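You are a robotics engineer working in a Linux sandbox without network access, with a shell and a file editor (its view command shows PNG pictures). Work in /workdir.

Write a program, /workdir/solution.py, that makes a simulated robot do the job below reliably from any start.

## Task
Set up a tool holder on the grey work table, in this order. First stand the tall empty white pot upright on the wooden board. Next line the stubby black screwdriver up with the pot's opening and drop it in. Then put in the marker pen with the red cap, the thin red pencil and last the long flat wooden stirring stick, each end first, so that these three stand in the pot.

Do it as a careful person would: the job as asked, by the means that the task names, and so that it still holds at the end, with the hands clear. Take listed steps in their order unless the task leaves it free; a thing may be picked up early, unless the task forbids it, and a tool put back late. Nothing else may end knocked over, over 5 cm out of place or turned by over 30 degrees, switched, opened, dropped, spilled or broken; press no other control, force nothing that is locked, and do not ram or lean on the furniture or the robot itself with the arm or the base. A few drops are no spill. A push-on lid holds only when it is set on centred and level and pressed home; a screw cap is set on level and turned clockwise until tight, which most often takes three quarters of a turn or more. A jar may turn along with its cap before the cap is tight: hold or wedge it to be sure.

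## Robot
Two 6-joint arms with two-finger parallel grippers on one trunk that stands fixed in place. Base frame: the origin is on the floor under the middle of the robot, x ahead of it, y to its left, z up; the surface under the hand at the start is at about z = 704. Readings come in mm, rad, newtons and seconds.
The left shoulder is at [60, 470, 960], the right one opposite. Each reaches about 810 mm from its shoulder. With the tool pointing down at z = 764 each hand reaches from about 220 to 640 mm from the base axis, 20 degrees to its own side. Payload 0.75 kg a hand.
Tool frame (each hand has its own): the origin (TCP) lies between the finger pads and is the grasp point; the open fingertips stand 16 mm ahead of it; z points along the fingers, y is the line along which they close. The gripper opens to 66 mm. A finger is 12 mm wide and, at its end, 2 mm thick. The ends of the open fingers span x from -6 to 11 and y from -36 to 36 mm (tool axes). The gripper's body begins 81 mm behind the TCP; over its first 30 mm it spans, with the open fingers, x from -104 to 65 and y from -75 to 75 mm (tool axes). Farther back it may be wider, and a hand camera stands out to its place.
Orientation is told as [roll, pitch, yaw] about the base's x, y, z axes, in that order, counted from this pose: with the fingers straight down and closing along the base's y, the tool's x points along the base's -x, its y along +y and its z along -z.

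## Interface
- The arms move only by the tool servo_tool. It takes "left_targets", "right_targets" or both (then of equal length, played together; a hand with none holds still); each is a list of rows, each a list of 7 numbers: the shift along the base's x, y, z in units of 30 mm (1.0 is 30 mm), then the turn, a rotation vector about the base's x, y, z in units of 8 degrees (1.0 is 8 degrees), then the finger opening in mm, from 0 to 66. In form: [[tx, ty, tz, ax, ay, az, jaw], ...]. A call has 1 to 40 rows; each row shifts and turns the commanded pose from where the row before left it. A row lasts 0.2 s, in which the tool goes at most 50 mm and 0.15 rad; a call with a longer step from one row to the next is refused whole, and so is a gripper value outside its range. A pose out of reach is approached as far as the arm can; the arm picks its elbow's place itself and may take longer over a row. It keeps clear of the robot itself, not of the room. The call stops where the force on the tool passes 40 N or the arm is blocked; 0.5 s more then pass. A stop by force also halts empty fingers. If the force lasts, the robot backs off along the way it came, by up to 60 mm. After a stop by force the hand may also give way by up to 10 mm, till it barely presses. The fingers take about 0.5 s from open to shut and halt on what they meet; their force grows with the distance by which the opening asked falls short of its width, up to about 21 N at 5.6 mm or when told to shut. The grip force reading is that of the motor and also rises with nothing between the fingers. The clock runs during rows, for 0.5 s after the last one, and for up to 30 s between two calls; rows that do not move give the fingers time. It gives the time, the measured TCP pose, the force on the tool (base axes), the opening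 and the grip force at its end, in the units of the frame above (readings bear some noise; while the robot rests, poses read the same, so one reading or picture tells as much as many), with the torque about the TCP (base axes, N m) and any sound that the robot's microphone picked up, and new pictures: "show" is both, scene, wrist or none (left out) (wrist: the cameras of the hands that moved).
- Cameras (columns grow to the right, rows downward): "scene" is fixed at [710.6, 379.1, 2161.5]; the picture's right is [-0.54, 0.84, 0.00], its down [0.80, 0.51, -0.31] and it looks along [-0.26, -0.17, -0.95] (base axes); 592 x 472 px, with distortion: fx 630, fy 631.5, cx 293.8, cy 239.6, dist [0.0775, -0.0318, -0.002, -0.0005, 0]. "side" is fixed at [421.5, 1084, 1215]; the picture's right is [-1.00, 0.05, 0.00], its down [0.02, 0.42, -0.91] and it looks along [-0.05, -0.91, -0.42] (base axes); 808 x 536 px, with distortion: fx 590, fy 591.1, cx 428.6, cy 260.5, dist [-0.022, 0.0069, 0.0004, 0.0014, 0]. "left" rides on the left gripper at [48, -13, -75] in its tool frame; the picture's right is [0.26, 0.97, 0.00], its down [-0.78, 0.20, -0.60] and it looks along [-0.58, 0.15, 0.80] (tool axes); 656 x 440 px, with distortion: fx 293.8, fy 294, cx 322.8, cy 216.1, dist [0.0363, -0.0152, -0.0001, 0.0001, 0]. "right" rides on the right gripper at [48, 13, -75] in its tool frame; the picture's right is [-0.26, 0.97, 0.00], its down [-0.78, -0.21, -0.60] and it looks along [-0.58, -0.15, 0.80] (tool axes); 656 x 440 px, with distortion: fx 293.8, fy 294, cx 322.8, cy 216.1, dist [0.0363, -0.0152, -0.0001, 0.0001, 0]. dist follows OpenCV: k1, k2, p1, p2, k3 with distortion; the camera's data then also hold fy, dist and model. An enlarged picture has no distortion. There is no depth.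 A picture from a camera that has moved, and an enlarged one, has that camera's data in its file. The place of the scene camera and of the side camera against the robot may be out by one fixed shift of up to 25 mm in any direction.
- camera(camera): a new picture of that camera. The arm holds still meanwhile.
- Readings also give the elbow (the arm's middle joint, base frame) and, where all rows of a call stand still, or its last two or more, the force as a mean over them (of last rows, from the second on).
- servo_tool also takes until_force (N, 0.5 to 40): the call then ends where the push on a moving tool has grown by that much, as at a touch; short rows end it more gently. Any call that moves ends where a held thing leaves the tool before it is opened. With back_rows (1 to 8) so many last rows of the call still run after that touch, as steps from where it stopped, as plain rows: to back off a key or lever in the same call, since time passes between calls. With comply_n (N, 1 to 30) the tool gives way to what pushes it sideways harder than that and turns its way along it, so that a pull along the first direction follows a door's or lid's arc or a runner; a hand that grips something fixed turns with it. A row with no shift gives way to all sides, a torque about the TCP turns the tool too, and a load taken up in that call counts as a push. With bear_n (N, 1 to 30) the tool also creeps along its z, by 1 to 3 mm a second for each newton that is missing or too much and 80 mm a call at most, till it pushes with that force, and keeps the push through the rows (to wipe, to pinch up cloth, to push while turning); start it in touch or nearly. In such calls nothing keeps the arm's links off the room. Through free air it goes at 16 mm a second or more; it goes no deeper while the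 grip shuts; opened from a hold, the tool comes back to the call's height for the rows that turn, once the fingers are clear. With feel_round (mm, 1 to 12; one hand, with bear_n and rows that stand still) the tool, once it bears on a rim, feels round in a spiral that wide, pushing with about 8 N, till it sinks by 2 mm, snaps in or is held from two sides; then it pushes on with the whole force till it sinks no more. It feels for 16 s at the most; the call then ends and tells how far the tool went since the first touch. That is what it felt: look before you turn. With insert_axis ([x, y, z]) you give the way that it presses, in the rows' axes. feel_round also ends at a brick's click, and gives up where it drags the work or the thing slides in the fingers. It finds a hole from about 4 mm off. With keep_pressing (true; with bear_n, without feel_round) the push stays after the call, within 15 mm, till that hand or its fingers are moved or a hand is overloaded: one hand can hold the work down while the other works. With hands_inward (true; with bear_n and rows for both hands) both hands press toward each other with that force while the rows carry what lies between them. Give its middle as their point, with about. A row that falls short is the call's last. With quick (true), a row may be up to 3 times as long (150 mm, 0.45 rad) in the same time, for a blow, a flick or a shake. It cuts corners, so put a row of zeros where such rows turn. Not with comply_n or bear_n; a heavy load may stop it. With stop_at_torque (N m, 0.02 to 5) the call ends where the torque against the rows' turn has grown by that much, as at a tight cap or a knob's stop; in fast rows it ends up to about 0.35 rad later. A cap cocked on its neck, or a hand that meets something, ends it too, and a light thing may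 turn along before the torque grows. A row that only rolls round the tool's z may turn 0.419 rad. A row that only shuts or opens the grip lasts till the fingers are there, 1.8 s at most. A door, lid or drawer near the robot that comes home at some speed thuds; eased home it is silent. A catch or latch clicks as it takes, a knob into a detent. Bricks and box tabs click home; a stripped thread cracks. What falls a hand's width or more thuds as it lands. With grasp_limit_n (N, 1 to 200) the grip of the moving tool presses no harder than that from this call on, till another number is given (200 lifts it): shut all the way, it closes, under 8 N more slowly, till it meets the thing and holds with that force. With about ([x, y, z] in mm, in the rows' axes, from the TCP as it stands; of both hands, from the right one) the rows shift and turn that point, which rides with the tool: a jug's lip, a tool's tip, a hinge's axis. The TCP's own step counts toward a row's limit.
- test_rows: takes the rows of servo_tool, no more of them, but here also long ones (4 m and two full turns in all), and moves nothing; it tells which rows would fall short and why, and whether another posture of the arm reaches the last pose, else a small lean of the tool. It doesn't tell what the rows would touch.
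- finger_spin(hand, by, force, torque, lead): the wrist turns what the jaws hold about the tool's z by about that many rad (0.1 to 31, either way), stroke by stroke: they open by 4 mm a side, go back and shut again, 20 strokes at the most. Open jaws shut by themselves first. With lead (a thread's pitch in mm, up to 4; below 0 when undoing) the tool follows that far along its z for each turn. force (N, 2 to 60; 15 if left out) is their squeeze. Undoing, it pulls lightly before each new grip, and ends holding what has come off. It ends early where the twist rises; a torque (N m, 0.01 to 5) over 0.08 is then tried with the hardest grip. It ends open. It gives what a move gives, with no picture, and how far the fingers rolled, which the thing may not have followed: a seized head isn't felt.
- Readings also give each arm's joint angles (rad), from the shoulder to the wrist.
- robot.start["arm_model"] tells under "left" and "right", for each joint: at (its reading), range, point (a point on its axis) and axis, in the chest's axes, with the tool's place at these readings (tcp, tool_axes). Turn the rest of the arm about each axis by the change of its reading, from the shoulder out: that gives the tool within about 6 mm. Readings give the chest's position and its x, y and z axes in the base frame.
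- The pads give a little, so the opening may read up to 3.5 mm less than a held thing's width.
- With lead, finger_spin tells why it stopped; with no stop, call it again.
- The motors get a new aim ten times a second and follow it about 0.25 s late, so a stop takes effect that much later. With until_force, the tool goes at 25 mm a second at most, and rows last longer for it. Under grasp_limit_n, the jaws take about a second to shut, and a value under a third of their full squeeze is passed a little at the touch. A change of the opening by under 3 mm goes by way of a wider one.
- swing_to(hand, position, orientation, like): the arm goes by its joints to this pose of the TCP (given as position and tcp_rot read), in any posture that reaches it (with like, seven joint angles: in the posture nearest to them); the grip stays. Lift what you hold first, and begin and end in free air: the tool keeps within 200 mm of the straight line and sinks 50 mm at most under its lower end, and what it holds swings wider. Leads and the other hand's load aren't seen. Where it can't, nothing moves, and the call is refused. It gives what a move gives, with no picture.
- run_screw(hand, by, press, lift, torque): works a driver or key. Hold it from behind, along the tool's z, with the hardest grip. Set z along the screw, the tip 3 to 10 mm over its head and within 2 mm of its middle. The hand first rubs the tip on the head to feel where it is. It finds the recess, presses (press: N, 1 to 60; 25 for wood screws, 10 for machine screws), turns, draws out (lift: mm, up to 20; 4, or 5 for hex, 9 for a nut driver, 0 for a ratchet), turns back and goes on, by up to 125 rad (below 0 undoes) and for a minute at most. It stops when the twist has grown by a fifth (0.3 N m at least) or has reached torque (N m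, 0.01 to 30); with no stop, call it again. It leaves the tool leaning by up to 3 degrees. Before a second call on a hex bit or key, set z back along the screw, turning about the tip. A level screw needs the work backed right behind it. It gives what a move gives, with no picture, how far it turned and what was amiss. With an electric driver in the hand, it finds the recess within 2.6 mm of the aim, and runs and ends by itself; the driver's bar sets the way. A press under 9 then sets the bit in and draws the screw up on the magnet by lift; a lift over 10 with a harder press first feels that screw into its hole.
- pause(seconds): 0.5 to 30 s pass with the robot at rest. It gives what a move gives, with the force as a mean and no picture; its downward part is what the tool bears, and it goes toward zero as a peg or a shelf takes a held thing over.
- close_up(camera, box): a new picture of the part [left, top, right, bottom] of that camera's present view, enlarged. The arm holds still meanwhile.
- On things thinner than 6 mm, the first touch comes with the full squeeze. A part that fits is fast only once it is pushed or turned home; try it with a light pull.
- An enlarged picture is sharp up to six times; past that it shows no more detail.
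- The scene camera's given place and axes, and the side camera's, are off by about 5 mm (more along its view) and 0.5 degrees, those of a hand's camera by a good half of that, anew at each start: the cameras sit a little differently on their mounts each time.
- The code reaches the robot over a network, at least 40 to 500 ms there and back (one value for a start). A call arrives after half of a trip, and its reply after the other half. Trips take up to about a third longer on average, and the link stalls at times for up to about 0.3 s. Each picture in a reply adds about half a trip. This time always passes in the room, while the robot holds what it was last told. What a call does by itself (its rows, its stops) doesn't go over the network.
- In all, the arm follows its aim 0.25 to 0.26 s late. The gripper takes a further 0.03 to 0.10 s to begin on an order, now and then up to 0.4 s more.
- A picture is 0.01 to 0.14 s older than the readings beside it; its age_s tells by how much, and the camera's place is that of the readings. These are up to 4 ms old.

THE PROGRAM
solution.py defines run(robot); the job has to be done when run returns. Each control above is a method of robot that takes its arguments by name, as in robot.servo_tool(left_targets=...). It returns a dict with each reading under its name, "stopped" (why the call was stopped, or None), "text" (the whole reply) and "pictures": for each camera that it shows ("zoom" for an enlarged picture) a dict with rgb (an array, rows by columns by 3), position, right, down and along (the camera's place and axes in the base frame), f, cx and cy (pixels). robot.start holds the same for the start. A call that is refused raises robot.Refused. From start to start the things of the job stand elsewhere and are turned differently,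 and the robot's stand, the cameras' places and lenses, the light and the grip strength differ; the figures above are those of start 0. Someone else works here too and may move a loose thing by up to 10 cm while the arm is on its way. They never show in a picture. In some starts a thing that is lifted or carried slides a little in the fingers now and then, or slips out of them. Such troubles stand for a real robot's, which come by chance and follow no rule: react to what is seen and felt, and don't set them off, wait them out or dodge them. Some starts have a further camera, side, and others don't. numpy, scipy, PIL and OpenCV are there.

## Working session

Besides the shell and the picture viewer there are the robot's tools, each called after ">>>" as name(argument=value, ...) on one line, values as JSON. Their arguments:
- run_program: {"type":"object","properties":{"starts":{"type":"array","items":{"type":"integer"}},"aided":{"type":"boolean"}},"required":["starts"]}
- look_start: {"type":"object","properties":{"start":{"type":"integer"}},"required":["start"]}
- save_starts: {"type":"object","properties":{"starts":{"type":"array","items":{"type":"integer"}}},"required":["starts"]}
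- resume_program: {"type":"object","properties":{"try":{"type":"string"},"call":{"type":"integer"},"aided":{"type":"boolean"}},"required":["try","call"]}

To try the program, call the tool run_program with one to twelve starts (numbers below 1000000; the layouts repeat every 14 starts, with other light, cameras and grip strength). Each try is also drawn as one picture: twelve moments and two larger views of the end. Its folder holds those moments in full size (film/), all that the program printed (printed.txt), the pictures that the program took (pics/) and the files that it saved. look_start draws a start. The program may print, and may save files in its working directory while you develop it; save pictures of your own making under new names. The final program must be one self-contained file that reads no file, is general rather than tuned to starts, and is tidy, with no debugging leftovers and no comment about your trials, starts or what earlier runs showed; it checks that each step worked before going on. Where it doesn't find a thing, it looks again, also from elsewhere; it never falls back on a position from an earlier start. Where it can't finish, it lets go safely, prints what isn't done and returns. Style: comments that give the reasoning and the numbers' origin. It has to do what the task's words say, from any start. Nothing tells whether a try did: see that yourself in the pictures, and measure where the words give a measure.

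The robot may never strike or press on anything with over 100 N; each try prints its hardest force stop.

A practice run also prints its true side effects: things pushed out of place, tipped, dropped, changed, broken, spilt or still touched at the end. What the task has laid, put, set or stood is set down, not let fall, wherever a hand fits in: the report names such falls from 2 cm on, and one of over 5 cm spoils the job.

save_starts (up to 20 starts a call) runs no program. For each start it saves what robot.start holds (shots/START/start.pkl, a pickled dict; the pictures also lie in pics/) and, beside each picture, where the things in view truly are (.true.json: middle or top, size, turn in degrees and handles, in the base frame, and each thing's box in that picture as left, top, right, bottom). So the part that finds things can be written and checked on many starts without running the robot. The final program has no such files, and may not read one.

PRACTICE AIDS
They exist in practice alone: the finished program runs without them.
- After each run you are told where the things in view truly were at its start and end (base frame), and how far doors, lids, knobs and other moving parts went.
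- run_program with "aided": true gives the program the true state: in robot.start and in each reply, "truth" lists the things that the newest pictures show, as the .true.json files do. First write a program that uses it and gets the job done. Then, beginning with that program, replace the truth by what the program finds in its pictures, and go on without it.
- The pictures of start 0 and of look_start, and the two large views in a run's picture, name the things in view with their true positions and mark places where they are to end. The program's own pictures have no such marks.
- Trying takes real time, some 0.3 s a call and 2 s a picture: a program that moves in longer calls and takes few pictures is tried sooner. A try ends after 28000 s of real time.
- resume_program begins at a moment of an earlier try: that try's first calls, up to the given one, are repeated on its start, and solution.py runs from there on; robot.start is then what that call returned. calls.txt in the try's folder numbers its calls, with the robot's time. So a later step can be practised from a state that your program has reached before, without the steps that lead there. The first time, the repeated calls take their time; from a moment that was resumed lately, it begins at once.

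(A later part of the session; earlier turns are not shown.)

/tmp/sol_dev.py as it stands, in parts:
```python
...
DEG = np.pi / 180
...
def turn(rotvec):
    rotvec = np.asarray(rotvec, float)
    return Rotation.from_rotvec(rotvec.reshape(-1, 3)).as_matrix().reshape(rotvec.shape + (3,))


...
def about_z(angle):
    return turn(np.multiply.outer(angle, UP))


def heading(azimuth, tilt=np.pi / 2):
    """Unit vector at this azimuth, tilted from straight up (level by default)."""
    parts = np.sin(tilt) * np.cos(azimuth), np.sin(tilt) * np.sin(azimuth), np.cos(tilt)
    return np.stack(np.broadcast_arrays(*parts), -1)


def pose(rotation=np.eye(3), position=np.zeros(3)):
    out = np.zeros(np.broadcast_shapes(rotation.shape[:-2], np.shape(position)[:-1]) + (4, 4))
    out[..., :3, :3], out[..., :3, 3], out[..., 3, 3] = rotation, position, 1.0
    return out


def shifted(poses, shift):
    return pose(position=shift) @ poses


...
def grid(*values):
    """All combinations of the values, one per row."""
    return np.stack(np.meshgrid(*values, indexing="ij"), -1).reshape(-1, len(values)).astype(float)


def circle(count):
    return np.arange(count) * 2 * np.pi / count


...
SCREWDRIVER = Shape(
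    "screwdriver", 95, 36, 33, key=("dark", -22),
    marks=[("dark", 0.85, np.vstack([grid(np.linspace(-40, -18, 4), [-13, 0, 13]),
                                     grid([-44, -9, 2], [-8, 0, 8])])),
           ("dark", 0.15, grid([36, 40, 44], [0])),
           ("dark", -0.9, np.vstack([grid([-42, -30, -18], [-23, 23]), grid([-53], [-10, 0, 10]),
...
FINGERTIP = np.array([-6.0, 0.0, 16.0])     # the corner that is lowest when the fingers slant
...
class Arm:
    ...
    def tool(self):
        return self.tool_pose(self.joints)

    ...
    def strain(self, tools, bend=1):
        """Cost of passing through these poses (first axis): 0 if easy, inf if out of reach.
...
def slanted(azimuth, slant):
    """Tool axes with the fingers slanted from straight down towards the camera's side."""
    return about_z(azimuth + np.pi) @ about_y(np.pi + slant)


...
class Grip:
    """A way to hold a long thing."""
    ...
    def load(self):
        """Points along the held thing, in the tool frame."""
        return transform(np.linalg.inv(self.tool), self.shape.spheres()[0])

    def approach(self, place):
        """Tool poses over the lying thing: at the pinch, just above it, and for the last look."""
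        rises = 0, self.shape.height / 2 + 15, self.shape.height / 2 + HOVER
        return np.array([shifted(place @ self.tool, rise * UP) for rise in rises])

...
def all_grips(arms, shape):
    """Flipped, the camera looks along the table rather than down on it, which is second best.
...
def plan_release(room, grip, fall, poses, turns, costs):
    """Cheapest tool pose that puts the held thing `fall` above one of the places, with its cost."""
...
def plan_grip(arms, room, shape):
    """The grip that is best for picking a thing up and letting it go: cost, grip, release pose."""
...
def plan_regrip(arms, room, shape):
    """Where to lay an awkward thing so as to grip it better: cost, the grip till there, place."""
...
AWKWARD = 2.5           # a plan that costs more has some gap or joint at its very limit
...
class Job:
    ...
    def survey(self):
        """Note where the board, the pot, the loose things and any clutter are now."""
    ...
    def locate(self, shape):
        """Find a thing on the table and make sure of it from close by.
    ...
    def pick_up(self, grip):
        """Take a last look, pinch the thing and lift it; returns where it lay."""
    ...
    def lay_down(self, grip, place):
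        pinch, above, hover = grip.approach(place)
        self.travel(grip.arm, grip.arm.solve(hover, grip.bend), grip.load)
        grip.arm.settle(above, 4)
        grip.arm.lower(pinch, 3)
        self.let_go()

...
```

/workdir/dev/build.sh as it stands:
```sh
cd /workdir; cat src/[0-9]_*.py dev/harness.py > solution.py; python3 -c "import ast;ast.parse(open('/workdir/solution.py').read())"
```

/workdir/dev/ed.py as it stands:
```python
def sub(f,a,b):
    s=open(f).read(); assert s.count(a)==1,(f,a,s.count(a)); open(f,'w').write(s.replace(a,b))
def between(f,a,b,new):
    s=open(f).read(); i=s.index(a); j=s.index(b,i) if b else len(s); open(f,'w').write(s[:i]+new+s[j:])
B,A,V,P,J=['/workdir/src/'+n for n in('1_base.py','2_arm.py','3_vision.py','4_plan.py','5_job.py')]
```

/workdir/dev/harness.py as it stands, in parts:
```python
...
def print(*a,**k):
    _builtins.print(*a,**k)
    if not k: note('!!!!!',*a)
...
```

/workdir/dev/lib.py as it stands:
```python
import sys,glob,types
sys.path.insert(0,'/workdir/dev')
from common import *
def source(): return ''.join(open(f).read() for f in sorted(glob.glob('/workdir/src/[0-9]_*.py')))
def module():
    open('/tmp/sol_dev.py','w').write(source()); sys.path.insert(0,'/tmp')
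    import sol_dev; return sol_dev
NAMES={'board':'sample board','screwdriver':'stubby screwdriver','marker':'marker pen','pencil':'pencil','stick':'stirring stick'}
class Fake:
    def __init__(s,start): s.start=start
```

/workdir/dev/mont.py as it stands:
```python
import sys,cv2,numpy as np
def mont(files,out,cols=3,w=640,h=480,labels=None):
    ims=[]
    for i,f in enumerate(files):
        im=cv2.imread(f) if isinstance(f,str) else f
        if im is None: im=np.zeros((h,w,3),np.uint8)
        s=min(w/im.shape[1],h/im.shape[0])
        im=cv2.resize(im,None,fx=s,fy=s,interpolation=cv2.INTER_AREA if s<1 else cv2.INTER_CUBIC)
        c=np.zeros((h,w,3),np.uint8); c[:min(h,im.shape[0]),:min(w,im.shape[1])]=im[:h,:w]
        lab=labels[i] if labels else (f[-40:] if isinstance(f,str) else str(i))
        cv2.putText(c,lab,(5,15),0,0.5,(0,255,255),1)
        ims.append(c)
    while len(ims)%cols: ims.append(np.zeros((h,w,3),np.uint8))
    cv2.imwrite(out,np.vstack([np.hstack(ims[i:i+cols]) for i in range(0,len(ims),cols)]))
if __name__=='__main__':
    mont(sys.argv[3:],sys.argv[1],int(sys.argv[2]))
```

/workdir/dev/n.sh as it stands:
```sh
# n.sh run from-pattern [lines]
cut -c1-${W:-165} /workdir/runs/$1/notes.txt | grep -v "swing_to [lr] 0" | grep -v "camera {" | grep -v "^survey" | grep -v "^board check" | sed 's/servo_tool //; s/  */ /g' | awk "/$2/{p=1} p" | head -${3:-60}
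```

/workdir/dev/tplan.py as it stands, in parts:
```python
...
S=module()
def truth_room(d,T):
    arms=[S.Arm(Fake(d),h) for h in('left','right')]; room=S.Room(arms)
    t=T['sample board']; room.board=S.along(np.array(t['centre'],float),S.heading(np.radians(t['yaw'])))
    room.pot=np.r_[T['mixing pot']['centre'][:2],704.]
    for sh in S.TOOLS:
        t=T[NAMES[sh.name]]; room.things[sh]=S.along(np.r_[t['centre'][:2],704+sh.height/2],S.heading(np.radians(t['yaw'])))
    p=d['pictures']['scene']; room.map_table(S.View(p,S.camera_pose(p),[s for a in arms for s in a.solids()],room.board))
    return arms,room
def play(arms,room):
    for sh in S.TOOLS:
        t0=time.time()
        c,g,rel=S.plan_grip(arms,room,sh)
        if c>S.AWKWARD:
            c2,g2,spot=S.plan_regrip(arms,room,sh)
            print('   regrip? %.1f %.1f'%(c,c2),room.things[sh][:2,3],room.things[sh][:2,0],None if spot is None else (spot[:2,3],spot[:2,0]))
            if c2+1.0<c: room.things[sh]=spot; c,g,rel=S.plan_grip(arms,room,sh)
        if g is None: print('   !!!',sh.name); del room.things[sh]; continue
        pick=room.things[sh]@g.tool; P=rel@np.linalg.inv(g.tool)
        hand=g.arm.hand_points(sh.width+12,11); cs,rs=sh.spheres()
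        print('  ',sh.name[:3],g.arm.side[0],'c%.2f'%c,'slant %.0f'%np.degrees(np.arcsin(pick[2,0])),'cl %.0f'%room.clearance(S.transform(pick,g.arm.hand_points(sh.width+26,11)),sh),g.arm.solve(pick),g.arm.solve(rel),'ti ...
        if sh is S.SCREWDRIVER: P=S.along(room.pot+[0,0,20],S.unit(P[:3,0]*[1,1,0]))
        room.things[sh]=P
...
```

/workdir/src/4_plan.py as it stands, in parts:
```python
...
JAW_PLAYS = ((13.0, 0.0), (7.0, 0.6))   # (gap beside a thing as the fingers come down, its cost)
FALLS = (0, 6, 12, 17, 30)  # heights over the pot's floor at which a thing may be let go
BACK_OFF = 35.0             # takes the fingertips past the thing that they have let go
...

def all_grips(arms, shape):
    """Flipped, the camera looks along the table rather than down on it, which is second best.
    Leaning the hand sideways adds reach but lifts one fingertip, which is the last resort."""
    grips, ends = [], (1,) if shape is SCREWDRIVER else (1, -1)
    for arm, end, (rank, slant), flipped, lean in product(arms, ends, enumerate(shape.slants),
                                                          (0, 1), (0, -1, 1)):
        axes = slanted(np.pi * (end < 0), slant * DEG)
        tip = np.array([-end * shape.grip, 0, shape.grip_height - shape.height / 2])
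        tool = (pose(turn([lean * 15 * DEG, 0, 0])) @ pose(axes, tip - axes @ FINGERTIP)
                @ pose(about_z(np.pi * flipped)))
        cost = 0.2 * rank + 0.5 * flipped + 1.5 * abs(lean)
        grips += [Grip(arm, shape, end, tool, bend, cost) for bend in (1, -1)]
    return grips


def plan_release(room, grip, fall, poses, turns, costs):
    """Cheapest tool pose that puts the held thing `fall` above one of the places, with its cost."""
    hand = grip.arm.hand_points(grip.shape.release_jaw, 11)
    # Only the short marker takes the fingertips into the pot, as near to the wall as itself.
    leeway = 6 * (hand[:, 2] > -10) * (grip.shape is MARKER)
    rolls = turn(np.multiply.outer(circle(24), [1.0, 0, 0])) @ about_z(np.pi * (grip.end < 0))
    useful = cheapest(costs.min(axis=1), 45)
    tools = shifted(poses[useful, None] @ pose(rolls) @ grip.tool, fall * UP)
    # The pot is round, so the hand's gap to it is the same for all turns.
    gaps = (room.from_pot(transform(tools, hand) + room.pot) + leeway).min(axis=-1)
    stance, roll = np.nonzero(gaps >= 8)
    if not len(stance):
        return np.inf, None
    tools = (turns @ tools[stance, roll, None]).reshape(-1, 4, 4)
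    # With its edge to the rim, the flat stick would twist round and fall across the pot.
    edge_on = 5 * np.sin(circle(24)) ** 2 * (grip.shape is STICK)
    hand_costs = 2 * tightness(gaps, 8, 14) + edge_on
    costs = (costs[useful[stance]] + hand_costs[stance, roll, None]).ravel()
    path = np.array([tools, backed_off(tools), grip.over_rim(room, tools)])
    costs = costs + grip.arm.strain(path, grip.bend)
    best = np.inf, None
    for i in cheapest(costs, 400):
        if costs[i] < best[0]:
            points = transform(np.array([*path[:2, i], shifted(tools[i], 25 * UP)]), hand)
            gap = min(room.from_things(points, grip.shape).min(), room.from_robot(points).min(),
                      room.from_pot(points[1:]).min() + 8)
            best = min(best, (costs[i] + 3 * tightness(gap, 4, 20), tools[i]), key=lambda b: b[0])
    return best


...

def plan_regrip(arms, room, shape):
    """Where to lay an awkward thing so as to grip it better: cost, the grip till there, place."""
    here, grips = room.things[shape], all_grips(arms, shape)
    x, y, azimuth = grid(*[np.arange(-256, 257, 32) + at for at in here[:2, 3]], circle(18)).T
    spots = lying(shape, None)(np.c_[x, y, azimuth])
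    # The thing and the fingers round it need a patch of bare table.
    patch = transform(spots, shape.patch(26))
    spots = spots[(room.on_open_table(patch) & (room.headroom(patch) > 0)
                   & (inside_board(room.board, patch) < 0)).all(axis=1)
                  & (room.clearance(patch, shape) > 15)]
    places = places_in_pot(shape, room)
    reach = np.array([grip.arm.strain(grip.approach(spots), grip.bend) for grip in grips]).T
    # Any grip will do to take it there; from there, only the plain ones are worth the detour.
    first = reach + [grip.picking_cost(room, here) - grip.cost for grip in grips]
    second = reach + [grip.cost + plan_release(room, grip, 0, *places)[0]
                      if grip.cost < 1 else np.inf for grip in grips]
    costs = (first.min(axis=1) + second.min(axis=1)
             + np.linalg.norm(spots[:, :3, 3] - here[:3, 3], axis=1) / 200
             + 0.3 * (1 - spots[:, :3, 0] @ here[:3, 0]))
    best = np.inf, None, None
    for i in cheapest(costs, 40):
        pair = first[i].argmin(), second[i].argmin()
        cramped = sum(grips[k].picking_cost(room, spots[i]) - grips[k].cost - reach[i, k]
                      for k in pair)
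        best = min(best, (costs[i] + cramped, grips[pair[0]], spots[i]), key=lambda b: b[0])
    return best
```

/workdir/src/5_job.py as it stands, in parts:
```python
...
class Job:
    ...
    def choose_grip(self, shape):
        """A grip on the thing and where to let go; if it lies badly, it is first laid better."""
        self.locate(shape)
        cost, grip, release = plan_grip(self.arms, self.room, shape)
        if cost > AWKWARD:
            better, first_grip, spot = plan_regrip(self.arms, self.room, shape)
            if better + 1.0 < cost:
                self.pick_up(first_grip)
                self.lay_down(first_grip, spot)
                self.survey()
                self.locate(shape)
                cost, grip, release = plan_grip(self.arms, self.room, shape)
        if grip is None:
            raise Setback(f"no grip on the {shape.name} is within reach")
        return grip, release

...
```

```bash
cd /workdir; nproc; cat dev/harness.py dev/resume.py dev/common.py
```

```text
2

# ---- development harness (not part of the final program)
import pickle as _pickle, builtins as _builtins, traceback as _traceback
_LOG=[]; _NOTES=open('notes.txt','w')
np.set_printoptions(precision=2,suppress=True,linewidth=170)
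def note(*a): print(*a,file=_NOTES,flush=True)
def _push(h,r):
    a=copy([a for a in _JOB[-1].arms if a.side==h][0]); a.reading=r; return a.push
def _short(t): return '%s %s y%s t%s %s;'%(t['name'].split()[-1][:5],np.array(t['centre']).astype(int),t.get('yaw'),t.get('tilt'),np.array(t.get('foot_top_z',[])).astype(int))
def peek(job,arm,tag):
    job.hand_view(arm)
    note('PEEK',tag,*[_short(t) for t in _LOG[-1][2].get('truth') or [] if 'board' not in t['name'] and 'centre' in t and np.hypot(*(t['centre'][:2]-job.room.pot[:2]))<110])
class _Proxy:
    def __init__(s,r):
        s._r=r; s.Refused=r.Refused; s.start={k:v for k,v in r.start.items() if k!='truth'}; _LOG.append(('start',{},r.start))
        if 'left' not in s.start['pictures']: s.start['pictures']={h:r.camera(camera=h)['pictures'][h] for h in('left','right')}
    def __getattr__(s,n):
        def call(**k):
            try: r=getattr(s._r,n)(**k)
            except s._r.Refused as e:
                _LOG.append((n,k,{'refused':str(e)})); note('#%d'%(len(_LOG)-1),n,'REFUSED',e,np.array(k.get('like',[]))); raise
            _LOG.append((n,k,r))
            h=k.get('hand') or ('left' if 'left_targets' in k else 'right' if 'right_targets' in k else None)
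            if h: note('  #%d'%(len(_LOG)-1),n,h[0],len(k.get(h+'_targets',[])),'t%.1f'%r['t'],np.array(r[h+'_position']).round(0),np.delete(r[h+'_joint angles'],2),'F',np.array(r[h+'_ft_force']).round(0),'P%.1f'%_push(h,r),'w',r[h+'_gripper_width'],(r['stopped'] or '').replace('; the commanded pose now lies on the row\'s line, as far along as the tool got','').replace('the force on the tool changed by as much as was asked','TOUCH'),'OUTOFREACH' if 'out of reach' in r['text'] else '')
            else: note('  #%d'%(len(_LOG)-1),n,k)
            return {a:b for a,b in r.items() if a!='truth'}
        return call
_VIEWS=[]; _init=View.__init__; _JOB=[]; _jinit=Job.__init__
def _job_init(s,r): _jinit(s,r); _JOB.append(s)
Job.__init__=_job_init
def _view_init(s,picture,camera,solids=(),board=None):
    import sys; _init(s,picture,camera,solids,board); f=sys._getframe(2); stack=[]
    if not _JOB: return
    while f and f.f_code.co_name!='run': stack.append(f.f_code.co_name); f=f.f_back
    r=_JOB[-1].room
    _VIEWS.append(dict(call=len(_LOG)-1,picture=picture,camera=camera,solids=solids,board=board,stack=stack,pot=r.pot,things={k.name:v for k,v in r.things.items()},truth=_LOG[-1][2].get('truth'),offsets=[a.offsets for a in _JOB[-1].arms]))
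    g=getattr(_JOB[-1],'grip',None); tr=_LOG[-1][2].get('truth') or []
    for t in tr:
        if g is not None and g.arm.jaw==0 and g.shape.name in t['name']:
            P=g.arm.tool@np.linalg.inv(g.tool); R=g.arm.tool[:3,:3]
            note('HELD',t['name'],'middle off (tool axes)',(np.array(t['centre'])-P[:3,3])@R,'tilt',t.get('tilt'),'expected %.0f'%np.degrees(np.arcsin(abs(P[2,0]))),'z',t.get('foot_top_z'))
        if 'inspect' in stack and any(k.name in t['name'] for k in TOOLS) and np.hypot(*(t['centre'][:2]-r.pot[:2]))<90 or t['name']=='mixing pot' and ('inspect' in stack or 'carry_pot' in stack):
            note('TRUE',t['name'],t['centre'],'yaw',t.get('yaw'),'tilt',t.get('tilt'),t.get('foot_top_z'))
View.__init__=_view_init
_STATES=[]; _RESUME=None
def _wrap(name):
    f=getattr(Job,name)
    def g(s,*a):
        global _RESUME
        key=a[0].name if a else name
        if _RESUME:
            if _RESUME['key']!=key: return
            st,_RESUME=_RESUME,None
            for arm,(o,c,m) in zip(s.arms,st['arms']): arm.offsets,arm.camera_error,arm.camera_mount=o,c,m
            by={t.name:t for t in TOOLS}
            s.scene_fix=st['fix']; s.room.board=st['board']; s.room.pot=st['pot']; s.room.things={by[k]:v for k,v in st['things'].items()}; s.lifted=[by[k] for k in st['lifted']]
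        _STATES.append(dict(key=key,call=sum('refused' not in r for _,_,r in _LOG)-1,arms=[(x.offsets,x.camera_error,x.camera_mount) for x in s.arms],fix=s.scene_fix,board=s.room.board,pot=s.room.pot,things={k.name:v for k,v in s.room.things.items()},lifted=[k.name for k in s.lifted]))
        note('=====',key); note('STATE',len(_STATES)-1,key,'call',_STATES[-1]['call'])
        return f(s,*a)
    setattr(Job,name,g)
for _n in ('calibrate','stand_pot','put_in'): _wrap(_n)
def _after(owner,name,report,before=None):
    f=owner[name] if isinstance(owner,dict) else getattr(owner,name)
    def g(*a,**k):
        import sys; who=sys._getframe(1).f_code.co_name
        if before: before(who,*a)
        r=f(*a,**k); report(who,r,*a); return r
    owner.__setitem__(name,g) if isinstance(owner,dict) else setattr(owner,name,g)
def _pl(p): return '' if p is None else '%s %s'%(p[:3,3],p[:3,0])
_G=globals()
_after(_G,'find_pot',lambda w,r,*a: note('survey pot' if w=='survey' else 'refind pot' if w=='refind_pot' else 'hover pot',*r))
_after(_G,'find_lying',lambda w,r,s,*a: note('survey' if w in('survey','recheck_board') else w,s.name,r[0],_pl(r[1])))
_after(_G,'refind_lying',lambda w,r,s,v,b,p,*a: note('low look',s.name,r[0],(np.linalg.inv(p)@r[1])[:3,3]))
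_after(_G,'find_in_pot',lambda w,r,s,*a: note('in pot',s.name,r[0],_pl(r[1])))
_after(_G,'plan_regrip',lambda w,r,*a: note('REGRIP?',r[0],_pl(r[2])))
_after(_G,'plan_grip',lambda w,r,a,room,s: note('PLAN',s.name,*(['none'] if r[1] is None else [r[1].arm.side,'cost %.2f'%r[0],'end',r[1].end,'slant %.0f lean %.0f'%tuple(np.degrees(np.arcsin((room.things[s]@r[1].tool)[2,:2]))),'goal',_pl(r[2]@np.linalg.inv(r[1].tool))])))
_after(Arm,'lower',lambda w,r,*a: note({'lower_into_pot':'insert','pick_up':'touch'}.get(w,w),r))
_after(Job,'pick_up',lambda *a: None,lambda w,j,g: setattr(j,'grip',g))
def print(*a,**k):
    _builtins.print(*a,**k)
    if not k: note('!!!!!',*a)
_run=run
def run(robot):
    try: _run(_Proxy(robot))
    except Exception: note(_traceback.format_exc()); raise
    finally:
        _pickle.dump(_STATES,open('states.pkl','wb'))
        for v in _VIEWS: v['picture']=dict(v['picture'],rgb=cv2.imencode('.jpg',np.asarray(v['picture']['rgb'])[:,:,::-1],[cv2.IMWRITE_JPEG_QUALITY,96,cv2.IMWRITE_JPEG_SAMPLING_FACTOR,cv2.IMWRITE_JPEG_SAMPLING_FACTOR_444])[1])
        _pickle.dump(([(n,k,{a:b for a,b in r.items() if a!='pictures'}) for n,k,r in _LOG],_VIEWS),open('log.pkl','wb'))
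# resume.py RUN KEY : dev build that goes on from the start of that step
import sys,pickle,os
st=[s for s in pickle.load(open('/workdir/runs/%s/states.pkl'%sys.argv[1],'rb')) if s['key']==sys.argv[2]][0]
os.system('sh /workdir/dev/build.sh')
open('/workdir/solution.py','a').write('\n_RESUME=_pickle.loads(%r)\n'%pickle.dumps(st))
print('resume at',st['call'])
import pickle,json,glob,os,sys,numpy as np,cv2
sys.path.insert(0,'/workdir/dev'); sys.path.insert(0,'/workdir')
from mont import mont
np.set_printoptions(precision=2,suppress=True,linewidth=160)
def load(s):
    d=pickle.load(open(f'/workdir/shots/{s}/start.pkl','rb'))
    T={}
    for f in glob.glob(f'/workdir/shots/{s}/pics/*.true.json'):
        for t in json.load(open(f))['things']: T[t['name']]=t
    return d,T
def proj(p,X):
    X=np.atleast_2d(X)-p['position']; R=np.array([p['right'],p['down'],p['along']])
    c=X@R.T; x=c[:,0]/c[:,2]; y=c[:,1]/c[:,2]
    k=p.get('dist'); 
    if k is not None:
        r=x*x+y*y; g=1+k[0]*r+k[1]*r*r+k[4]*r**3
        x,y=x*g+2*k[2]*x*y+k[3]*(r+2*x*x),y*g+k[2]*(r+2*y*y)+2*k[3]*x*y
    return np.c_[p['f']*x+p['cx'],p.get('fy',p['f'])*y+p['cy']]
def rect(t,z=None):
    a=np.radians(t['yaw']); u=np.array([np.cos(a),np.sin(a),0]); v=np.array([-u[1],u[0],0]); c=np.array(t['centre'],float)
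    if z is not None: c[2]=z
    return np.array([c+u*i*t['size'][0]/2+v*j*t['size'][1]/2 for i,j in((1,1),(-1,1),(-1,-1),(1,-1))])
def circ(c,r,z,n=48):
    a=np.linspace(0,2*np.pi,n); return np.c_[c[0]+r*np.cos(a),c[1]+r*np.sin(a),np.full(n,z)]
def draw(p,T):
    im=p['rgb'][:,:,::-1].copy()
    for n,t in T.items():
        if n=='mixing pot': L=[circ(t['centre'],66.5,t['foot_top_z'][1])]
        elif n=='sample board': L=[rect(t,716)]
        elif 'size' in t: L=[rect(t)]
        else: continue
        for P in L: cv2.polylines(im,[(proj(p,P)*16).astype(np.int32)],True,(255,0,255),1,cv2.LINE_AA,4)
    return im
```

```bash
cd /workdir; cat > dev/treach.py <<'E'
import sys; sys.path.insert(0,'/workdir/dev')
from tplan import *
for s in range(14):
    d,T=load(s); arms,room=truth_room(d,T)
    out=[]
    for sh in S.TOOLS:
        P=room.things[sh]; grips=S.all_grips(arms,sh)
        az,dy=S.grid(S.circle(24),np.radians([-10,0,10])).T
        spots=S.shifted(P@S.pose(S.about_z(dy)),100*S.heading(az))
        reach=np.array([g.arm.strain(g.approach(spots),g.bend) for g in grips])
        lean=np.array([round(np.degrees(np.arcsin(abs(g.tool[2,1])))) for g in grips])
        r=min(np.linalg.norm(P[:2,3]-a.shoulder[:2]) for a in arms)
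        out.append('%s r%3.0f '%(sh.name[:3],r)+'/'.join('%2d'%(100*np.isinf(reach[lean<=L].min(0)).mean()) for L in sorted(set(lean))))
    print('%2d'%s,' | '.join(out),'| pot r%3.0f'%min(np.linalg.norm(room.pot[:2]-a.shoulder[:2]) for a in arms),'board r%3.0f'%min(np.linalg.norm(room.board[:2,3]-a.shoulder[:2]) for a in arms))
E
python3 dev/treach.py; grep -h "not where it was" runs/*/printed.txt | sed 's/^.*Setback/Setback/' | sort | uniq -c
```

```text
 0 scr r407  0/ 0 | mar r454  0/ 0 | pen r523  0/ 0 | sti r412  0/ 0 | pot r484 board r594
 1 scr r345  0/ 0 | mar r509  0/ 0 | pen r490  0/ 0 | sti r459  0/ 0 | pot r453 board r545
 2 scr r512  0/ 0 | mar r509  0/ 0 | pen r377  0/ 0 | sti r361  0/ 0 | pot r306 board r490
 3 scr r409  0/ 0 | mar r597 37/23 | pen r430  0/ 0 | sti r378  0/ 0 | pot r429 board r557
 4 scr r252  0/ 0 | mar r502  0/ 0 | pen r419  0/ 0 | sti r409  0/ 0 | pot r399 board r527
 5 scr r425  0/ 0 | mar r492  0/ 0 | pen r428  0/ 0 | sti r341  0/ 0 | pot r384 board r554
 6 scr r417  0/ 0 | mar r526  0/ 0 | pen r334  0/ 0 | sti r461  0/ 0 | pot r570 board r481
 7 scr r420  0/ 0 | mar r554  0/ 0 | pen r498  0/ 0 | sti r300  0/ 0 | pot r381 board r440
 8 scr r332  0/ 0 | mar r451  0/ 0 | pen r486  0/ 0 | sti r508  0/ 0 | pot r434 board r654
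 9 scr r290  0/ 0 | mar r566 51/34 | pen r406  0/ 0 | sti r367  0/ 0 | pot r475 board r596
10 scr r436  0/ 0 | mar r368  0/ 0 | pen r327  0/ 0 | sti r427  0/ 0 | pot r486 board r461
11 scr r426  0/ 0 | mar r328  0/ 0 | pen r500  2/ 0 | sti r393  0/ 0 | pot r402 board r538
12 scr r364  0/ 0 | mar r365  0/ 0 | pen r324  0/ 0 | sti r287  0/ 0 | pot r489 board r559
13 scr r318  0/ 0 | mar r438  0/ 0 | pen r368  0/ 0 | sti r402  0/ 0 | pot r388 board r543
      3 Setback while putting in the marker: the marker is not where it was
      4 Setback while putting in the marker: the pot is not where it was
      4 Setback while putting in the pencil: the pencil is not where it was
      1 Setback while putting in the pencil: the pot is not where it was
     12 Setback while putting in the screwdriver: the screwdriver is not where it was
      1 Setback while putting in the stick: the pot is not where it was
      6 Setback while putting in the stick: the stick is not where it was
     16 Setback while standing the pot on the board: the pot is not where it was
      2 putting in the pencil: the pencil is not where it was
      1 putting in the screwdriver: the pot is not where it was
      1 putting in the screwdriver: the screwdriver is not where it was
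      4 standing the pot on the board: the pot is not where it was
```

```bash
cd /workdir; cat > /tmp/e1.py <<'E'
import sys; sys.path.insert(0,'/workdir/dev')
from ed import *
between(P,'def all_grips(','def plan_release(','''def all_grips(arms, shape, lean=LEANS[0]):
    """Flipped, the camera looks along the table rather than down on it, which is second best.
    Leaning the hand sideways adds reach but lifts one fingertip, which is the last resort."""
    grips, ends = [], (1,) if shape is SCREWDRIVER else (1, -1)
    for arm, end, (rank, slant), flipped, side in product(arms, ends, enumerate(shape.slants),
                                                          (0, 1), (0, -1, 1)):
        axes = turn([side * lean * DEG, 0, 0]) @ slanted(np.pi * (end < 0), slant * DEG)
        tip = np.array([-end * shape.grip, 0, shape.grip_height - shape.height / 2])
        tool = pose(axes, tip - axes @ FINGERTIP) @ pose(about_z(np.pi * flipped))
        cost = 0.2 * rank + 0.5 * flipped + 1.5 * abs(side)
        grips += [Grip(arm, shape, end, tool, bend, cost) for bend in (1, -1)]
    return grips


''')
sub(P,'''FALLS = (''','''LEANS = (15, 21, 27, 33)    # of the hand to the side in degrees; each step adds 20 mm of reach
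FALLS = (''')
sub(P,'def plan_regrip(arms, room, shape):','def plan_regrip(arms, room, shape, lean):')
sub(P,'room.things[shape], all_grips(arms, shape)\n','room.things[shape], all_grips(arms, shape, lean)\n')
between(J,'''        if cost > AWKWARD:''','''        if grip is None:''','''        # The more the hand leans, the shallower its pinch, so it only does so to fetch from afar.
        for lean in LEANS if grip is None else LEANS[:1] if cost > AWKWARD else ():
            better, first_grip, spot = plan_regrip(self.arms, self.room, shape, lean)
            if better + 1.0 < cost:
                self.pick_up(first_grip)
                self.lay_down(first_grip, spot)
                self.survey()
                self.locate(shape)
                cost, grip, release = plan_grip(self.arms, self.room, shape)
                break
''')
E
python3 /tmp/e1.py
sed -i 's/S.plan_regrip(arms,room,sh)/S.plan_regrip(arms,room,sh,15)/' dev/tplan.py
sed -i 's/grips=S.all_grips(arms,sh)/grips=sum([S.all_grips(arms,sh,L) for L in S.LEANS],[])/; s/for s in range(14)/for s in (3,9,7)/' dev/treach.py; python3 dev/treach.py; sh dev/build.sh; ls runs/*/states.pkl | tr '\n' ' '
```

```text
 3 scr r409  0/ 0/ 0/ 0/ 0 | mar r597 37/22/13/ 8/ 4 | pen r430  0/ 0/ 0/ 0/ 0 | sti r378  0/ 0/ 0/ 0/ 0 | pot r429 board r557
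 9 scr r290  0/ 0/ 0/ 0/ 0 | mar r566 51/34/26/18/ 4 | pen r406  0/ 0/ 0/ 0/ 0 | sti r367  0/ 0/ 0/ 0/ 0 | pot r475 board r596
 7 scr r420  0/ 0/ 0/ 0/ 0 | mar r554  0/ 0/ 0/ 0/ 0 | pen r498  0/ 0/ 0/ 0/ 0 | sti r300  0/ 0/ 0/ 0/ 0 | pot r381 board r440
runs/010_start0/states.pkl runs/010_start15/states.pkl runs/010_start6/states.pkl runs/010_start9/states.pkl runs/011_start0/states.pkl runs/011_start15/states.pkl runs/011_start6/states.pkl runs/011_start9/states.pkl runs/013_start21/states.pkl runs/013_start22/states.pkl runs/013_start24/states.pkl runs/013_start25/states.pkl runs/013_start26/states.pkl runs/013_start28/states.pkl runs/014_start20/states.pkl runs/014_start21/states.pkl runs/014_start22/states.pkl runs/014_start23/states.pkl runs/014_start25/states.pkl runs/014_start27/states.pkl runs/015_start29/states.pkl runs/015_start30/states.pkl runs/015_start31/states.pkl runs/015_start32/states.pkl runs/015_start33/states.pkl runs/015_start34/states.pkl runs/015_start35/states.pkl runs/015_start36/states.pkl runs/015_start37/states.pkl runs/015_start41/states.pkl runs/016_start29/states.pkl runs/016_start31/states.pkl runs/016_start42/states.pkl runs/016_start43/states.pkl runs/016_start44/states.pkl runs/016_start45/states.pkl runs/016_start46/states.pkl runs/016_start47/states.pkl runs/018_start48/states.pkl runs/018_start55/states.pkl runs/019_start56/states.pkl runs/019_start57/states.pkl runs/019_start58/states.pkl runs/019_start59/states.pkl runs/019_start60/states.pkl runs/019_start61/states.pkl runs/019_start62/states.pkl runs/019_start63/states.pkl runs/019_start64/states.pkl runs/019_start65/states.pkl runs/019_start66/states.pkl runs/019_start67/states.pkl runs/021_start55/states.pkl runs/021_start56/states.pkl runs/021_start57/states.pkl runs/021_start60/states.pkl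 runs/021_start61/states.pkl runs/021_start62/states.pkl runs/021_start64/states.pkl runs/021_start66/states.pkl runs/024_start72/states.pkl runs/024_start73/states.pkl runs/030_start62/states.pkl runs/031_start62/states.pkl runs/037_start71/states.pkl runs/037_start72/states.pkl runs/037_start73/states.pkl runs/037_start75/states.pkl runs/037_start79/states.pkl runs/037_start85/states.pkl runs/037_start86/states.pkl runs/037_start91/states.pkl runs/042_start107/states.pkl 
```

>>> run_program(starts=[121,135], aided=true)

```text
start 121: the program ran to its end; ended at 449 s after 343 calls; force stops 0; side effects: none; picture: runs/045_start121/film.png
truly, at the start (base frame, mm): mixing pot middle [460.0, 213.0, 769.0], turned -131.0 degrees; sample board middle [442.0, -13.0, 710.0], turned 4.0 degrees; stubby screwdriver middle [335.0, -377.0, 720.0], turned -41.0 degrees; marker pen middle [554.0, -194.0, 713.0], turned -62.0 degrees; pencil middle [365.0, -202.0, 708.0], turned -49.0 degrees; stirring stick middle [411.0, 364.0, 708.0], turned -8.0 degrees
truly, at the end (base frame, mm): mixing pot middle [440.0, -32.0, 781.0], turned -140.0 degrees; sample board middle [442.0, -13.0, 710.0], turned 4.0 degrees; stubby screwdriver middle [444.0, -35.0, 738.0], turned 117.0 degrees; marker pen middle [468.0, -5.0, 787.0], turned 44.0 degrees; pencil middle [403.0, -69.0, 805.0], turned 48.0 degrees; stirring stick middle [391.0, -7.0, 835.0], turned 156.0 degrees
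truly, parts that move: lifter lever turns from 48 (shut) to 0 (open) degrees: 48 at the start, 48 to 48 on the way, 48 at the end

start 135: the program ran to its end; ended at 509 s after 366 calls; force stops 0; side effects: none; picture: runs/045_start135/film.png
truly, at the start (base frame, mm): mixing pot middle [460.0, 213.0, 769.0], turned -131.0 degrees; sample board middle [442.0, -13.0, 710.0], turned 4.0 degrees; stubby screwdriver middle [335.0, -377.0, 720.0], turned -41.0 degrees; marker pen middle [554.0, -194.0, 713.0], turned -62.0 degrees; pencil middle [365.0, -202.0, 708.0], turned -49.0 degrees; stirring stick middle [411.0, 364.0, 708.0], turned -8.0 degrees
truly, at the end (base frame, mm): mixing pot middle [445.0, -23.0, 781.0], turned -128.0 degrees; sample board middle [442.0, -13.0, 710.0], turned 4.0 degrees; stubby screwdriver middle [439.0, -28.0, 734.0], turned 111.0 degrees; marker pen middle [476.0, -2.0, 787.0], turned -152.0 degrees; pencil middle [399.0, -51.0, 805.0], turned 31.0 degrees; stirring stick middle [389.0, -11.0, 838.0], turned 168.0 degrees
truly, parts that move: lifter lever turns from 48 (shut) to 0 (open) degrees: 48 at the start, 48 to 48 on the way, 48 at the end
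Setback while putting in the marker: the marker is not where it was
```

```bash
cd /workdir; W=175 sh dev/n.sh 045_start135 "===== marker" 110
```

```text
===== marker
STATE 3 marker call 146
locate marker 0.9757425989955664 [ 547.11 -199.75 713. ] [ 0.46 -0.89 0. ]
locate marker 0.9996263291686773 [ 548.33 -198.05 713. ] [ 0.45 -0.89 0. ]
PLAN marker right cost 4.22 end -1 slant -30 lean -15 goal [462.54 -3.46 787.78] [0.16 0.16 0.97]
REGRIP? 1.2449498255623004 [ 548.33 -230.05 713. ] [-0.17 -0.98 0. ]
 #156 r 3 t213.4 [ 572. -236. 775.] [0.39 0.78 1.37 0.16 0.69 1.37] F [20. 7. -7.] P-6.4 w 66.2 
low look marker -0.32499998807907104 [ 0.01 -0.23 0. ]
!!!!! Setback while putting in the marker: the marker is not where it was
===== marker
STATE 4 marker call 157
locate marker 0.9810468521900475 [ 609.49 -195.9 713. ] [ 0.52 -0.85 0. ]
locate marker 0.9999071288184496 [ 608.25 -195.51 713. ] [ 0.54 -0.84 0. ]
PLAN marker right cost 16.42 end 1 slant -5 lean 15 goal [451.44 -5.45 817.32] [-0.14 -0.24 -0.96]
REGRIP? 2.2219321568266364 [ 576.25 -227.51 713. ] [ 0.94 -0.34 0. ]
 #171 r 1 t239.0 [ 580. -150. 772.] [ 0.58 0.96 1.03 -0.1 0.87 1.62] F [-23. -14. 4.] P3.4 w 66.2 
 #172 r 1 t240.0 [ 582. -150. 773.] [ 0.58 0.96 1.03 -0.1 0.86 1.63] F [-10. -6. 3.] P3.1 w 66.2 
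low look marker 0.81729806214571 [ 2.77 -0.06 0. ]
 #174 r 3 t241.9 [ 585. -150. 748.] [ 0.57 1. 1.02 -0.12 0.81 1.66] F [-17. -12. 6.] P4.5 w 46.2 
 #175 r 1 t242.9 [ 585. -150. 744.] [ 0.57 1.02 1.02 -0.12 0.81 1.66] F [-19. -12. 5.] P4.0 w 46.2 
 #176 r 2 t244.0 [ 585. -150. 736.] [ 0.58 1.03 1.01 -0.12 0.79 1.66] F [-16. -11. 6.] P4.1 w 46.2 
 #177 r 2 t245.2 [ 585. -150. 730.] [ 0.58 1.04 1.01 -0.12 0.78 1.67] F [-8. -7. 7.] P5.4 w 46.2 
 #178 r 1 t246.2 [ 585. -150. 729.] [ 0.58 1.05 1.01 -0.12 0.79 1.67] F [-25. -16. 10.] P7.2 w 46.8 
 #179 r 1 t247.1 [ 585. -149. 729.] [ 0.58 1.05 1. -0.12 0.79 1.66] F [-21. -14. 13.] P10.6 w 46.8 
 #180 r 1 t248.1 [ 585. -149. 729.] [ 0.58 1.05 1. -0.12 0.79 1.66] F [-2. -3. 6.] P5.3 w 46.5 
touch 8.721513745266293
 #181 r 2 t249.5 [ 584. -148. 728.] [ 0.58 1.05 1. -0.11 0.79 1.66] F [-2. -1. 4.] P3.2 w 28.3 
 #182 r 1 t250.4 [ 584. -148. 727.] [ 0.58 1.05 1. -0.11 0.79 1.66] F [-1. -2. 4.] P3.9 w 28.3 
 #183 r 1 t251.4 [ 584. -148. 727.] [ 0.58 1.05 1. -0.11 0.78 1.66] F [-7. -5. 9.] P7.6 w 28.2 
 #184 r 1 t252.4 [ 584. -148. 727.] [ 0.58 1.05 1. -0.11 0.78 1.66] F [-14. -10. 12.] P10.0 w 28.8 
 #185 r 1 t253.3 [ 584. -147. 727.] [ 0.58 1.05 1. -0.11 0.78 1.65] F [-24. -14. 17.] P13.6 w 29.1 
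 #186 r 1 t254.3 [ 584. -147. 727.] [ 0.58 1.06 1. -0.11 0.79 1.66] F [-23. -16. 18.] P14.7 w 29.2 
 #187 r 2 t255.4 [ 584. -147. 727.] [ 0.58 1.06 1. -0.11 0.79 1.66] F [-2. -1. 5.] P4.3 w 28.3 
touch 6.482371716940747
 #188 r 2 t256.9 [ 584. -147. 727.] [ 0.58 1.06 1. -0.11 0.79 1.65] F [7. 5. 3.] P3.3 w 15.6 
 #189 r 7 t259.1 [ 578. -151. 752.] [ 0.58 1. 1. -0.1 0.88 1.65] F [16. 9. -9.] P-8.2 w 15.6 
 #190 r 4 t260.6 [ 584. -149. 775.] [ 0.58 0.96 1.01 -0.11 0.87 1.65] F [ 8. 5. -8.] P-7.2 w 15.6 
 #193 r 3 t264.7 [ 533. -212. 741.] [0.46 0.8 1.48 0.2 0.6 0.66] F [-7. -3. 5.] P4.6 w 15.6 
 #194 r 1 t265.8 [ 535. -210. 741.] [0.46 0.8 1.48 0.21 0.59 0.65] F [-13. -6. 5.] P4.0 w 15.5 
 #195 r 2 t267.0 [ 538. -210. 733.] [0.46 0.82 1.46 0.21 0.57 0.66] F [-14. -8. 6.] P4.2 w 15.5 
 #196 r 2 t268.2 [ 539. -210. 729.] [0.46 0.83 1.46 0.21 0.56 0.65] F [-9. -4. 6.] P4.8 w 15.5 
 #197 r 1 t269.3 [ 540. -210. 728.] [0.46 0.84 1.46 0.21 0.55 0.65] F [-0. -0. 6.] P5.0 w 15.5 
 #198 r 1 t270.2 [ 540. -210. 727.] [0.46 0.84 1.47 0.22 0.55 0.63] F [6. 3. 3.] P2.8 w 15.5 
 #199 r 1 t271.2 [ 539. -210. 727.] [0.46 0.84 1.47 0.21 0.55 0.65] F [4. 1. 7.] P7.0 w 15.5 
 #200 r 1 t272.2 [ 538. -210. 726.] [0.46 0.84 1.47 0.21 0.55 0.65] F [-5. -2. 8.] P7.2 w 15.5 
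 #201 r 1 t273.2 [ 536. -210. 727.] [0.46 0.84 1.47 0.21 0.56 0.65] F [12. 5. -1.] P0.5 w 15.5 
lay_down 5.920119823579171
 #202 r 4 t275.7 [ 535. -210. 727.] [0.46 0.83 1.47 0.21 0.57 0.65] F [-7. -2. 1.] P0.5 w 27.6 
 #203 r 8 t278.0 [ 525. -214. 793.] [0.46 0.69 1.47 0.16 0.76 0.71] F [-1. -1. -8.] P-7.4 w 27.6 
 #204 r 2 t279.4 [ 525. -214. 794.] [0.46 0.69 1.47 0.16 0.76 0.71] F [ 1. 1. -6.] P-6.1 w 65.4 
locate marker 0.985034440876916 [ 575.16 -229.81 713. ] [ 0.94 -0.35 0. ]
locate marker 0.9999999701976776 [ 575.93 -231.85 713. ] [ 0.94 -0.33 0. ]
PLAN marker right cost 0.95 end 1 slant 38 lean -0 goal [470.4 -8.87 788.01] [-0.16 -0.09 -0.98]
 #214 r 3 t294.5 [ 522. -202. 772.] [ 0.71 0.73 1.62 -0.99 0.64 -1.34] F [ 9. 8. -9.] P-7.2 w 65.4 
low look marker 0.7214285731315613 [ 3.05 0.16 -0. ]
 #216 r 3 t296.4 [ 524. -200. 758.] [ 0.72 0.77 1.62 -1.06 0.62 -1.24] F [-12. -9. 7.] P5.2 w 45.2 
 #217 r 2 t297.7 [ 521. -201. 741.] [ 0.72 0.81 1.61 -1.06 0.61 -1.23] F [-12. -10. 8.] P5.0 w 45.2 
 #218 r 2 t298.9 [ 520. -201. 731.] [ 0.72 0.83 1.6 -1.07 0.61 -1.22] F [-11. -10. 7.] P4.6 w 45.2 
 #219 r 2 t300.1 [ 521. -200. 726.] [ 0.72 0.85 1.59 -1.09 0.6 -1.21] F [-11. -9. 8.] P4.9 w 45.2 
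 #220 r 1 t301.0 [ 521. -199. 722.] [ 0.72 0.85 1.58 -1.08 0.6 -1.22] F [-12. -10. 7.] P4.1 w 45.2 
 #221 r 1 t301.9 [ 522. -200. 722.] [ 0.72 0.86 1.58 -1.09 0.6 -1.2 ] F [-2. -2. 5.] P4.2 w 45.2 
 #222 r 1 t302.9 [ 521. -201. 718.] [ 0.72 0.87 1.58 -1.1 0.6 -1.19] F [-4. -6. 6.] P4.2 w 45.2 
 #223 r 1 t303.9 [ 520. -201. 716.] [ 0.72 0.87 1.58 -1.1 0.6 -1.18] F [-6. -6. 8.] P5.4 w 45.5 
 #224 r 1 t304.9 [ 521. -200. 716.] [ 0.72 0.87 1.58 -1.12 0.59 -1.17] F [-1. 3. 8.] P6.8 w 45.6 
 #225 r 1 t305.9 [ 521. -200. 716.] [ 0.72 0.87 1.58 -1.12 0.59 -1.18] F [-8. -5. 12.] P8.9 w 45.5 
 #226 r 1 t306.9 [ 521. -200. 716.] [ 0.72 0.87 1.58 -1.11 0.59 -1.18] F [7. 4. 1.] P1.8 w 46.1 
touch -0.41239658605593377
 #227 r 2 t308.2 [ 520. -198. 716.] [ 0.72 0.87 1.58 -1.1 0.59 -1.19] F [9. 9. 1.] P2.5 w 15.4 
 #228 r 8 t310.6 [ 517. -206. 754.] [ 0.71 0.77 1.62 -0.97 0.64 -1.36] F [ 12. 10. -12.] P-9.3 w 15.3 
 #229 r 3 t312.0 [ 522. -204. 773.] [ 0.71 0.73 1.62 -0.98 0.66 -1.34] F [12. 9. -9.] P-7.0 w 15.3 
 #234 r 1 t319.4 [ 472. 2. 1001.] [ 0.93 0.52 1.19 -0.37 0.75 0.57] F [ -8. -12. -2.] P3.2 w 15.3 
 #235 r 1 t320.4 [ 471. 3. 1002.] [ 0.93 0.52 1.19 -0.36 0.75 0.56] F [-10. -14. -5.] P0.9 w 15.3 
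 #236 r 1 t321.4 [ 472. 3. 1002.] [ 0.93 0.52 1.19 -0.37 0.75 0.57] F [ -8. -10. -5.] P0.2 w 15.3 
 #237 close_up {'camera': 'scene', 'box': [113, 147, 384, 417]}
HELD marker pen middle off (tool axes) [-1.04 2.18 3.67] tilt 83 expected 79 z [872.0, 1010.0]
hover pot 0.9550242 [440. -28. 716.]
hover pot 0.9550242 [440. -28. 716.]
 #238 r 2 t323.3 [473. 5. 994.] [ 0.93 0.52 1.23 -0.4 0.69 0.62] F [ 6. 10. 5.] P0.3 w 15.3 
 #239 r 1 t324.3 [471. 5. 990.] [ 0.93 0.52 1.24 -0.39 0.69 0.6 ] F [-0. -1. 1.] P1.0 w 15.3 
 #240 r 15 t328.1 [470. 3. 894.] [ 0.93 0.63 1.4 -0.57 0.45 0.82] F [1. 5. 6.] P4.4 w 15.3 
 #241 r 1 t329.0 [470. 2. 885.] [ 0.93 0.64 1.4 -0.57 0.45 0.82] F [-2. -2. 3.] P2.9 w 15.3 
 #242 r 3 t330.3 [471. 1. 875.] [ 0.93 0.66 1.4 -0.61 0.44 0.86] F [-1. -1. 5.] P4.1 w 15.3 
 #243 r 3 t331.7 [470. 4. 867.] [ 0.93 0.67 1.4 -0.62 0.42 0.88] F [2. 5. 5.] P3.2 w 15.3 
 #244 r 2 t332.8 [469. 4. 859.] [ 0.93 0.69 1.41 -0.62 0.41 0.88] F [3. 5. 6.] P4.3 w 15.3 
 #245 r 2 t334.0 [469. 3. 853.] [ 0.93 0.7 1.41 -0.64 0.4 0.9 ] F [-0. -2. 5.] P4.0 w 15.3 
 #246 r 1 t334.9 [470. 4. 851.] [ 0.93 0.7 1.41 -0.68 0.39 0.94] F [2. 3. 5.] P4.1 w 15.3 
 #247 r 1 t335.9 [468. 5. 848.] [ 0.93 0.7 1.41 -0.66 0.38 0.91] F [-1. 0. 6.] P4.7 w 15.3 
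 #248 r 1 t336.9 [469. 5. 848.] [ 0.93 0.7 1.41 -0.66 0.38 0.93] F [1. 2. 7.] P5.7 w 15.3 
 #249 r 1 t337.9 [470. 5. 848.] [ 0.93 0.71 1.41 -0.68 0.38 0.95] F [1. 0. 7.] P5.9 w 15.3 
 #250 r 1 t338.9 [470. 5. 848.] [ 0.93 0.71 1.41 -0.69 0.38 0.97] F [ 2. 6. 10.] P7.5 w 15.3 
 #251 r 1 t339.9 [469. 5. 848.] [ 0.93 0.7 1.41 -0.68 0.38 0.94] F [1. 3. 2.] P1.5 w 15.3 
insert 2.030863620831383
 #252 r 5 t342.1 [469. 4. 848.] [ 0.93 0.7 1.41 -0.67 0.38 0.94] F [-2. -4. -1.] P-0.4 w 31.5 
 #253 r 2 t343.3 [467. -0. 844.] [ 0.93 0.7 1.41 -0.62 0.41 0.88] F [ 3. 5. -4.] P-3.3 w 31.5 
 #254 r 3 t344.6 [468. 0. 846.] [ 0.93 0.7 1.41 -0.65 0.4 0.92] F [ 5. 7. -4.] P-4.0 w 31.5 
 #255 r 2 t345.8 [469. 2. 850.] [ 0.93 0.7 1.41 -0.63 0.4 0.9 ] F [-1. 0. -8.] P-6.1 w 31.5 
 #256 r 2 t347.0 [471. 5. 863.] [ 0.93 0.68 1.4 -0.62 0.4 0.89] F [-1. -3. -9.] P-6.9 w 31.5 
 #257 r 7 t349.2 [455. -2. 902.] [ 0.95 0.57 1.47 -0.61 0.43 0.88] F [12. 15. -5.] P-7.0 w 31.5 
 #258 r 7 t351.3 [453. -2. 971.] [ 0.95 0.48 1.36 -0.43 0.61 0.68] F [ -1. -2. -10.] P-7.3 w 31.5 
 #259 r 2 t352.6 [454. -2. 972.] [ 0.95 0.48 1.36 -0.44 0.61 0.68] F [ 1. 0. -8.] P-6.3 w 65.8 
TRUE mixing pot [445.0, -23.0, 781.0] yaw -128.0 tilt 0 [716.0, 846.0]
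TRUE stubby screwdriver [439.0, -28.0, 734.0] yaw 111.0 tilt 78 [708.0, 761.0]
TRUE marker pen [476.0, -2.0, 787.0] yaw -152.0 tilt 81 [718.0, 856.0]
refind pot 0.9479504 [440. -26. 716.]
in pot screwdriver 0.9168104939162731 [438.68 -31.69 736.5 ] [-0.23 0.97 0. ]
in pot marker 0.8833625786937773 [468.78 -5.43 786.69] [-0.28 -0.17 -0.94]
===== pencil
STATE 5 pencil call 261
locate pencil 0.9865054450929165 [ 359.03 -205.54 708. ] [ 0.64 -0.77 0. ]
locate pencil 0.999267186911311 [ 359.92 -206.11 708. ] [ 0.64 -0.77 0. ]
```

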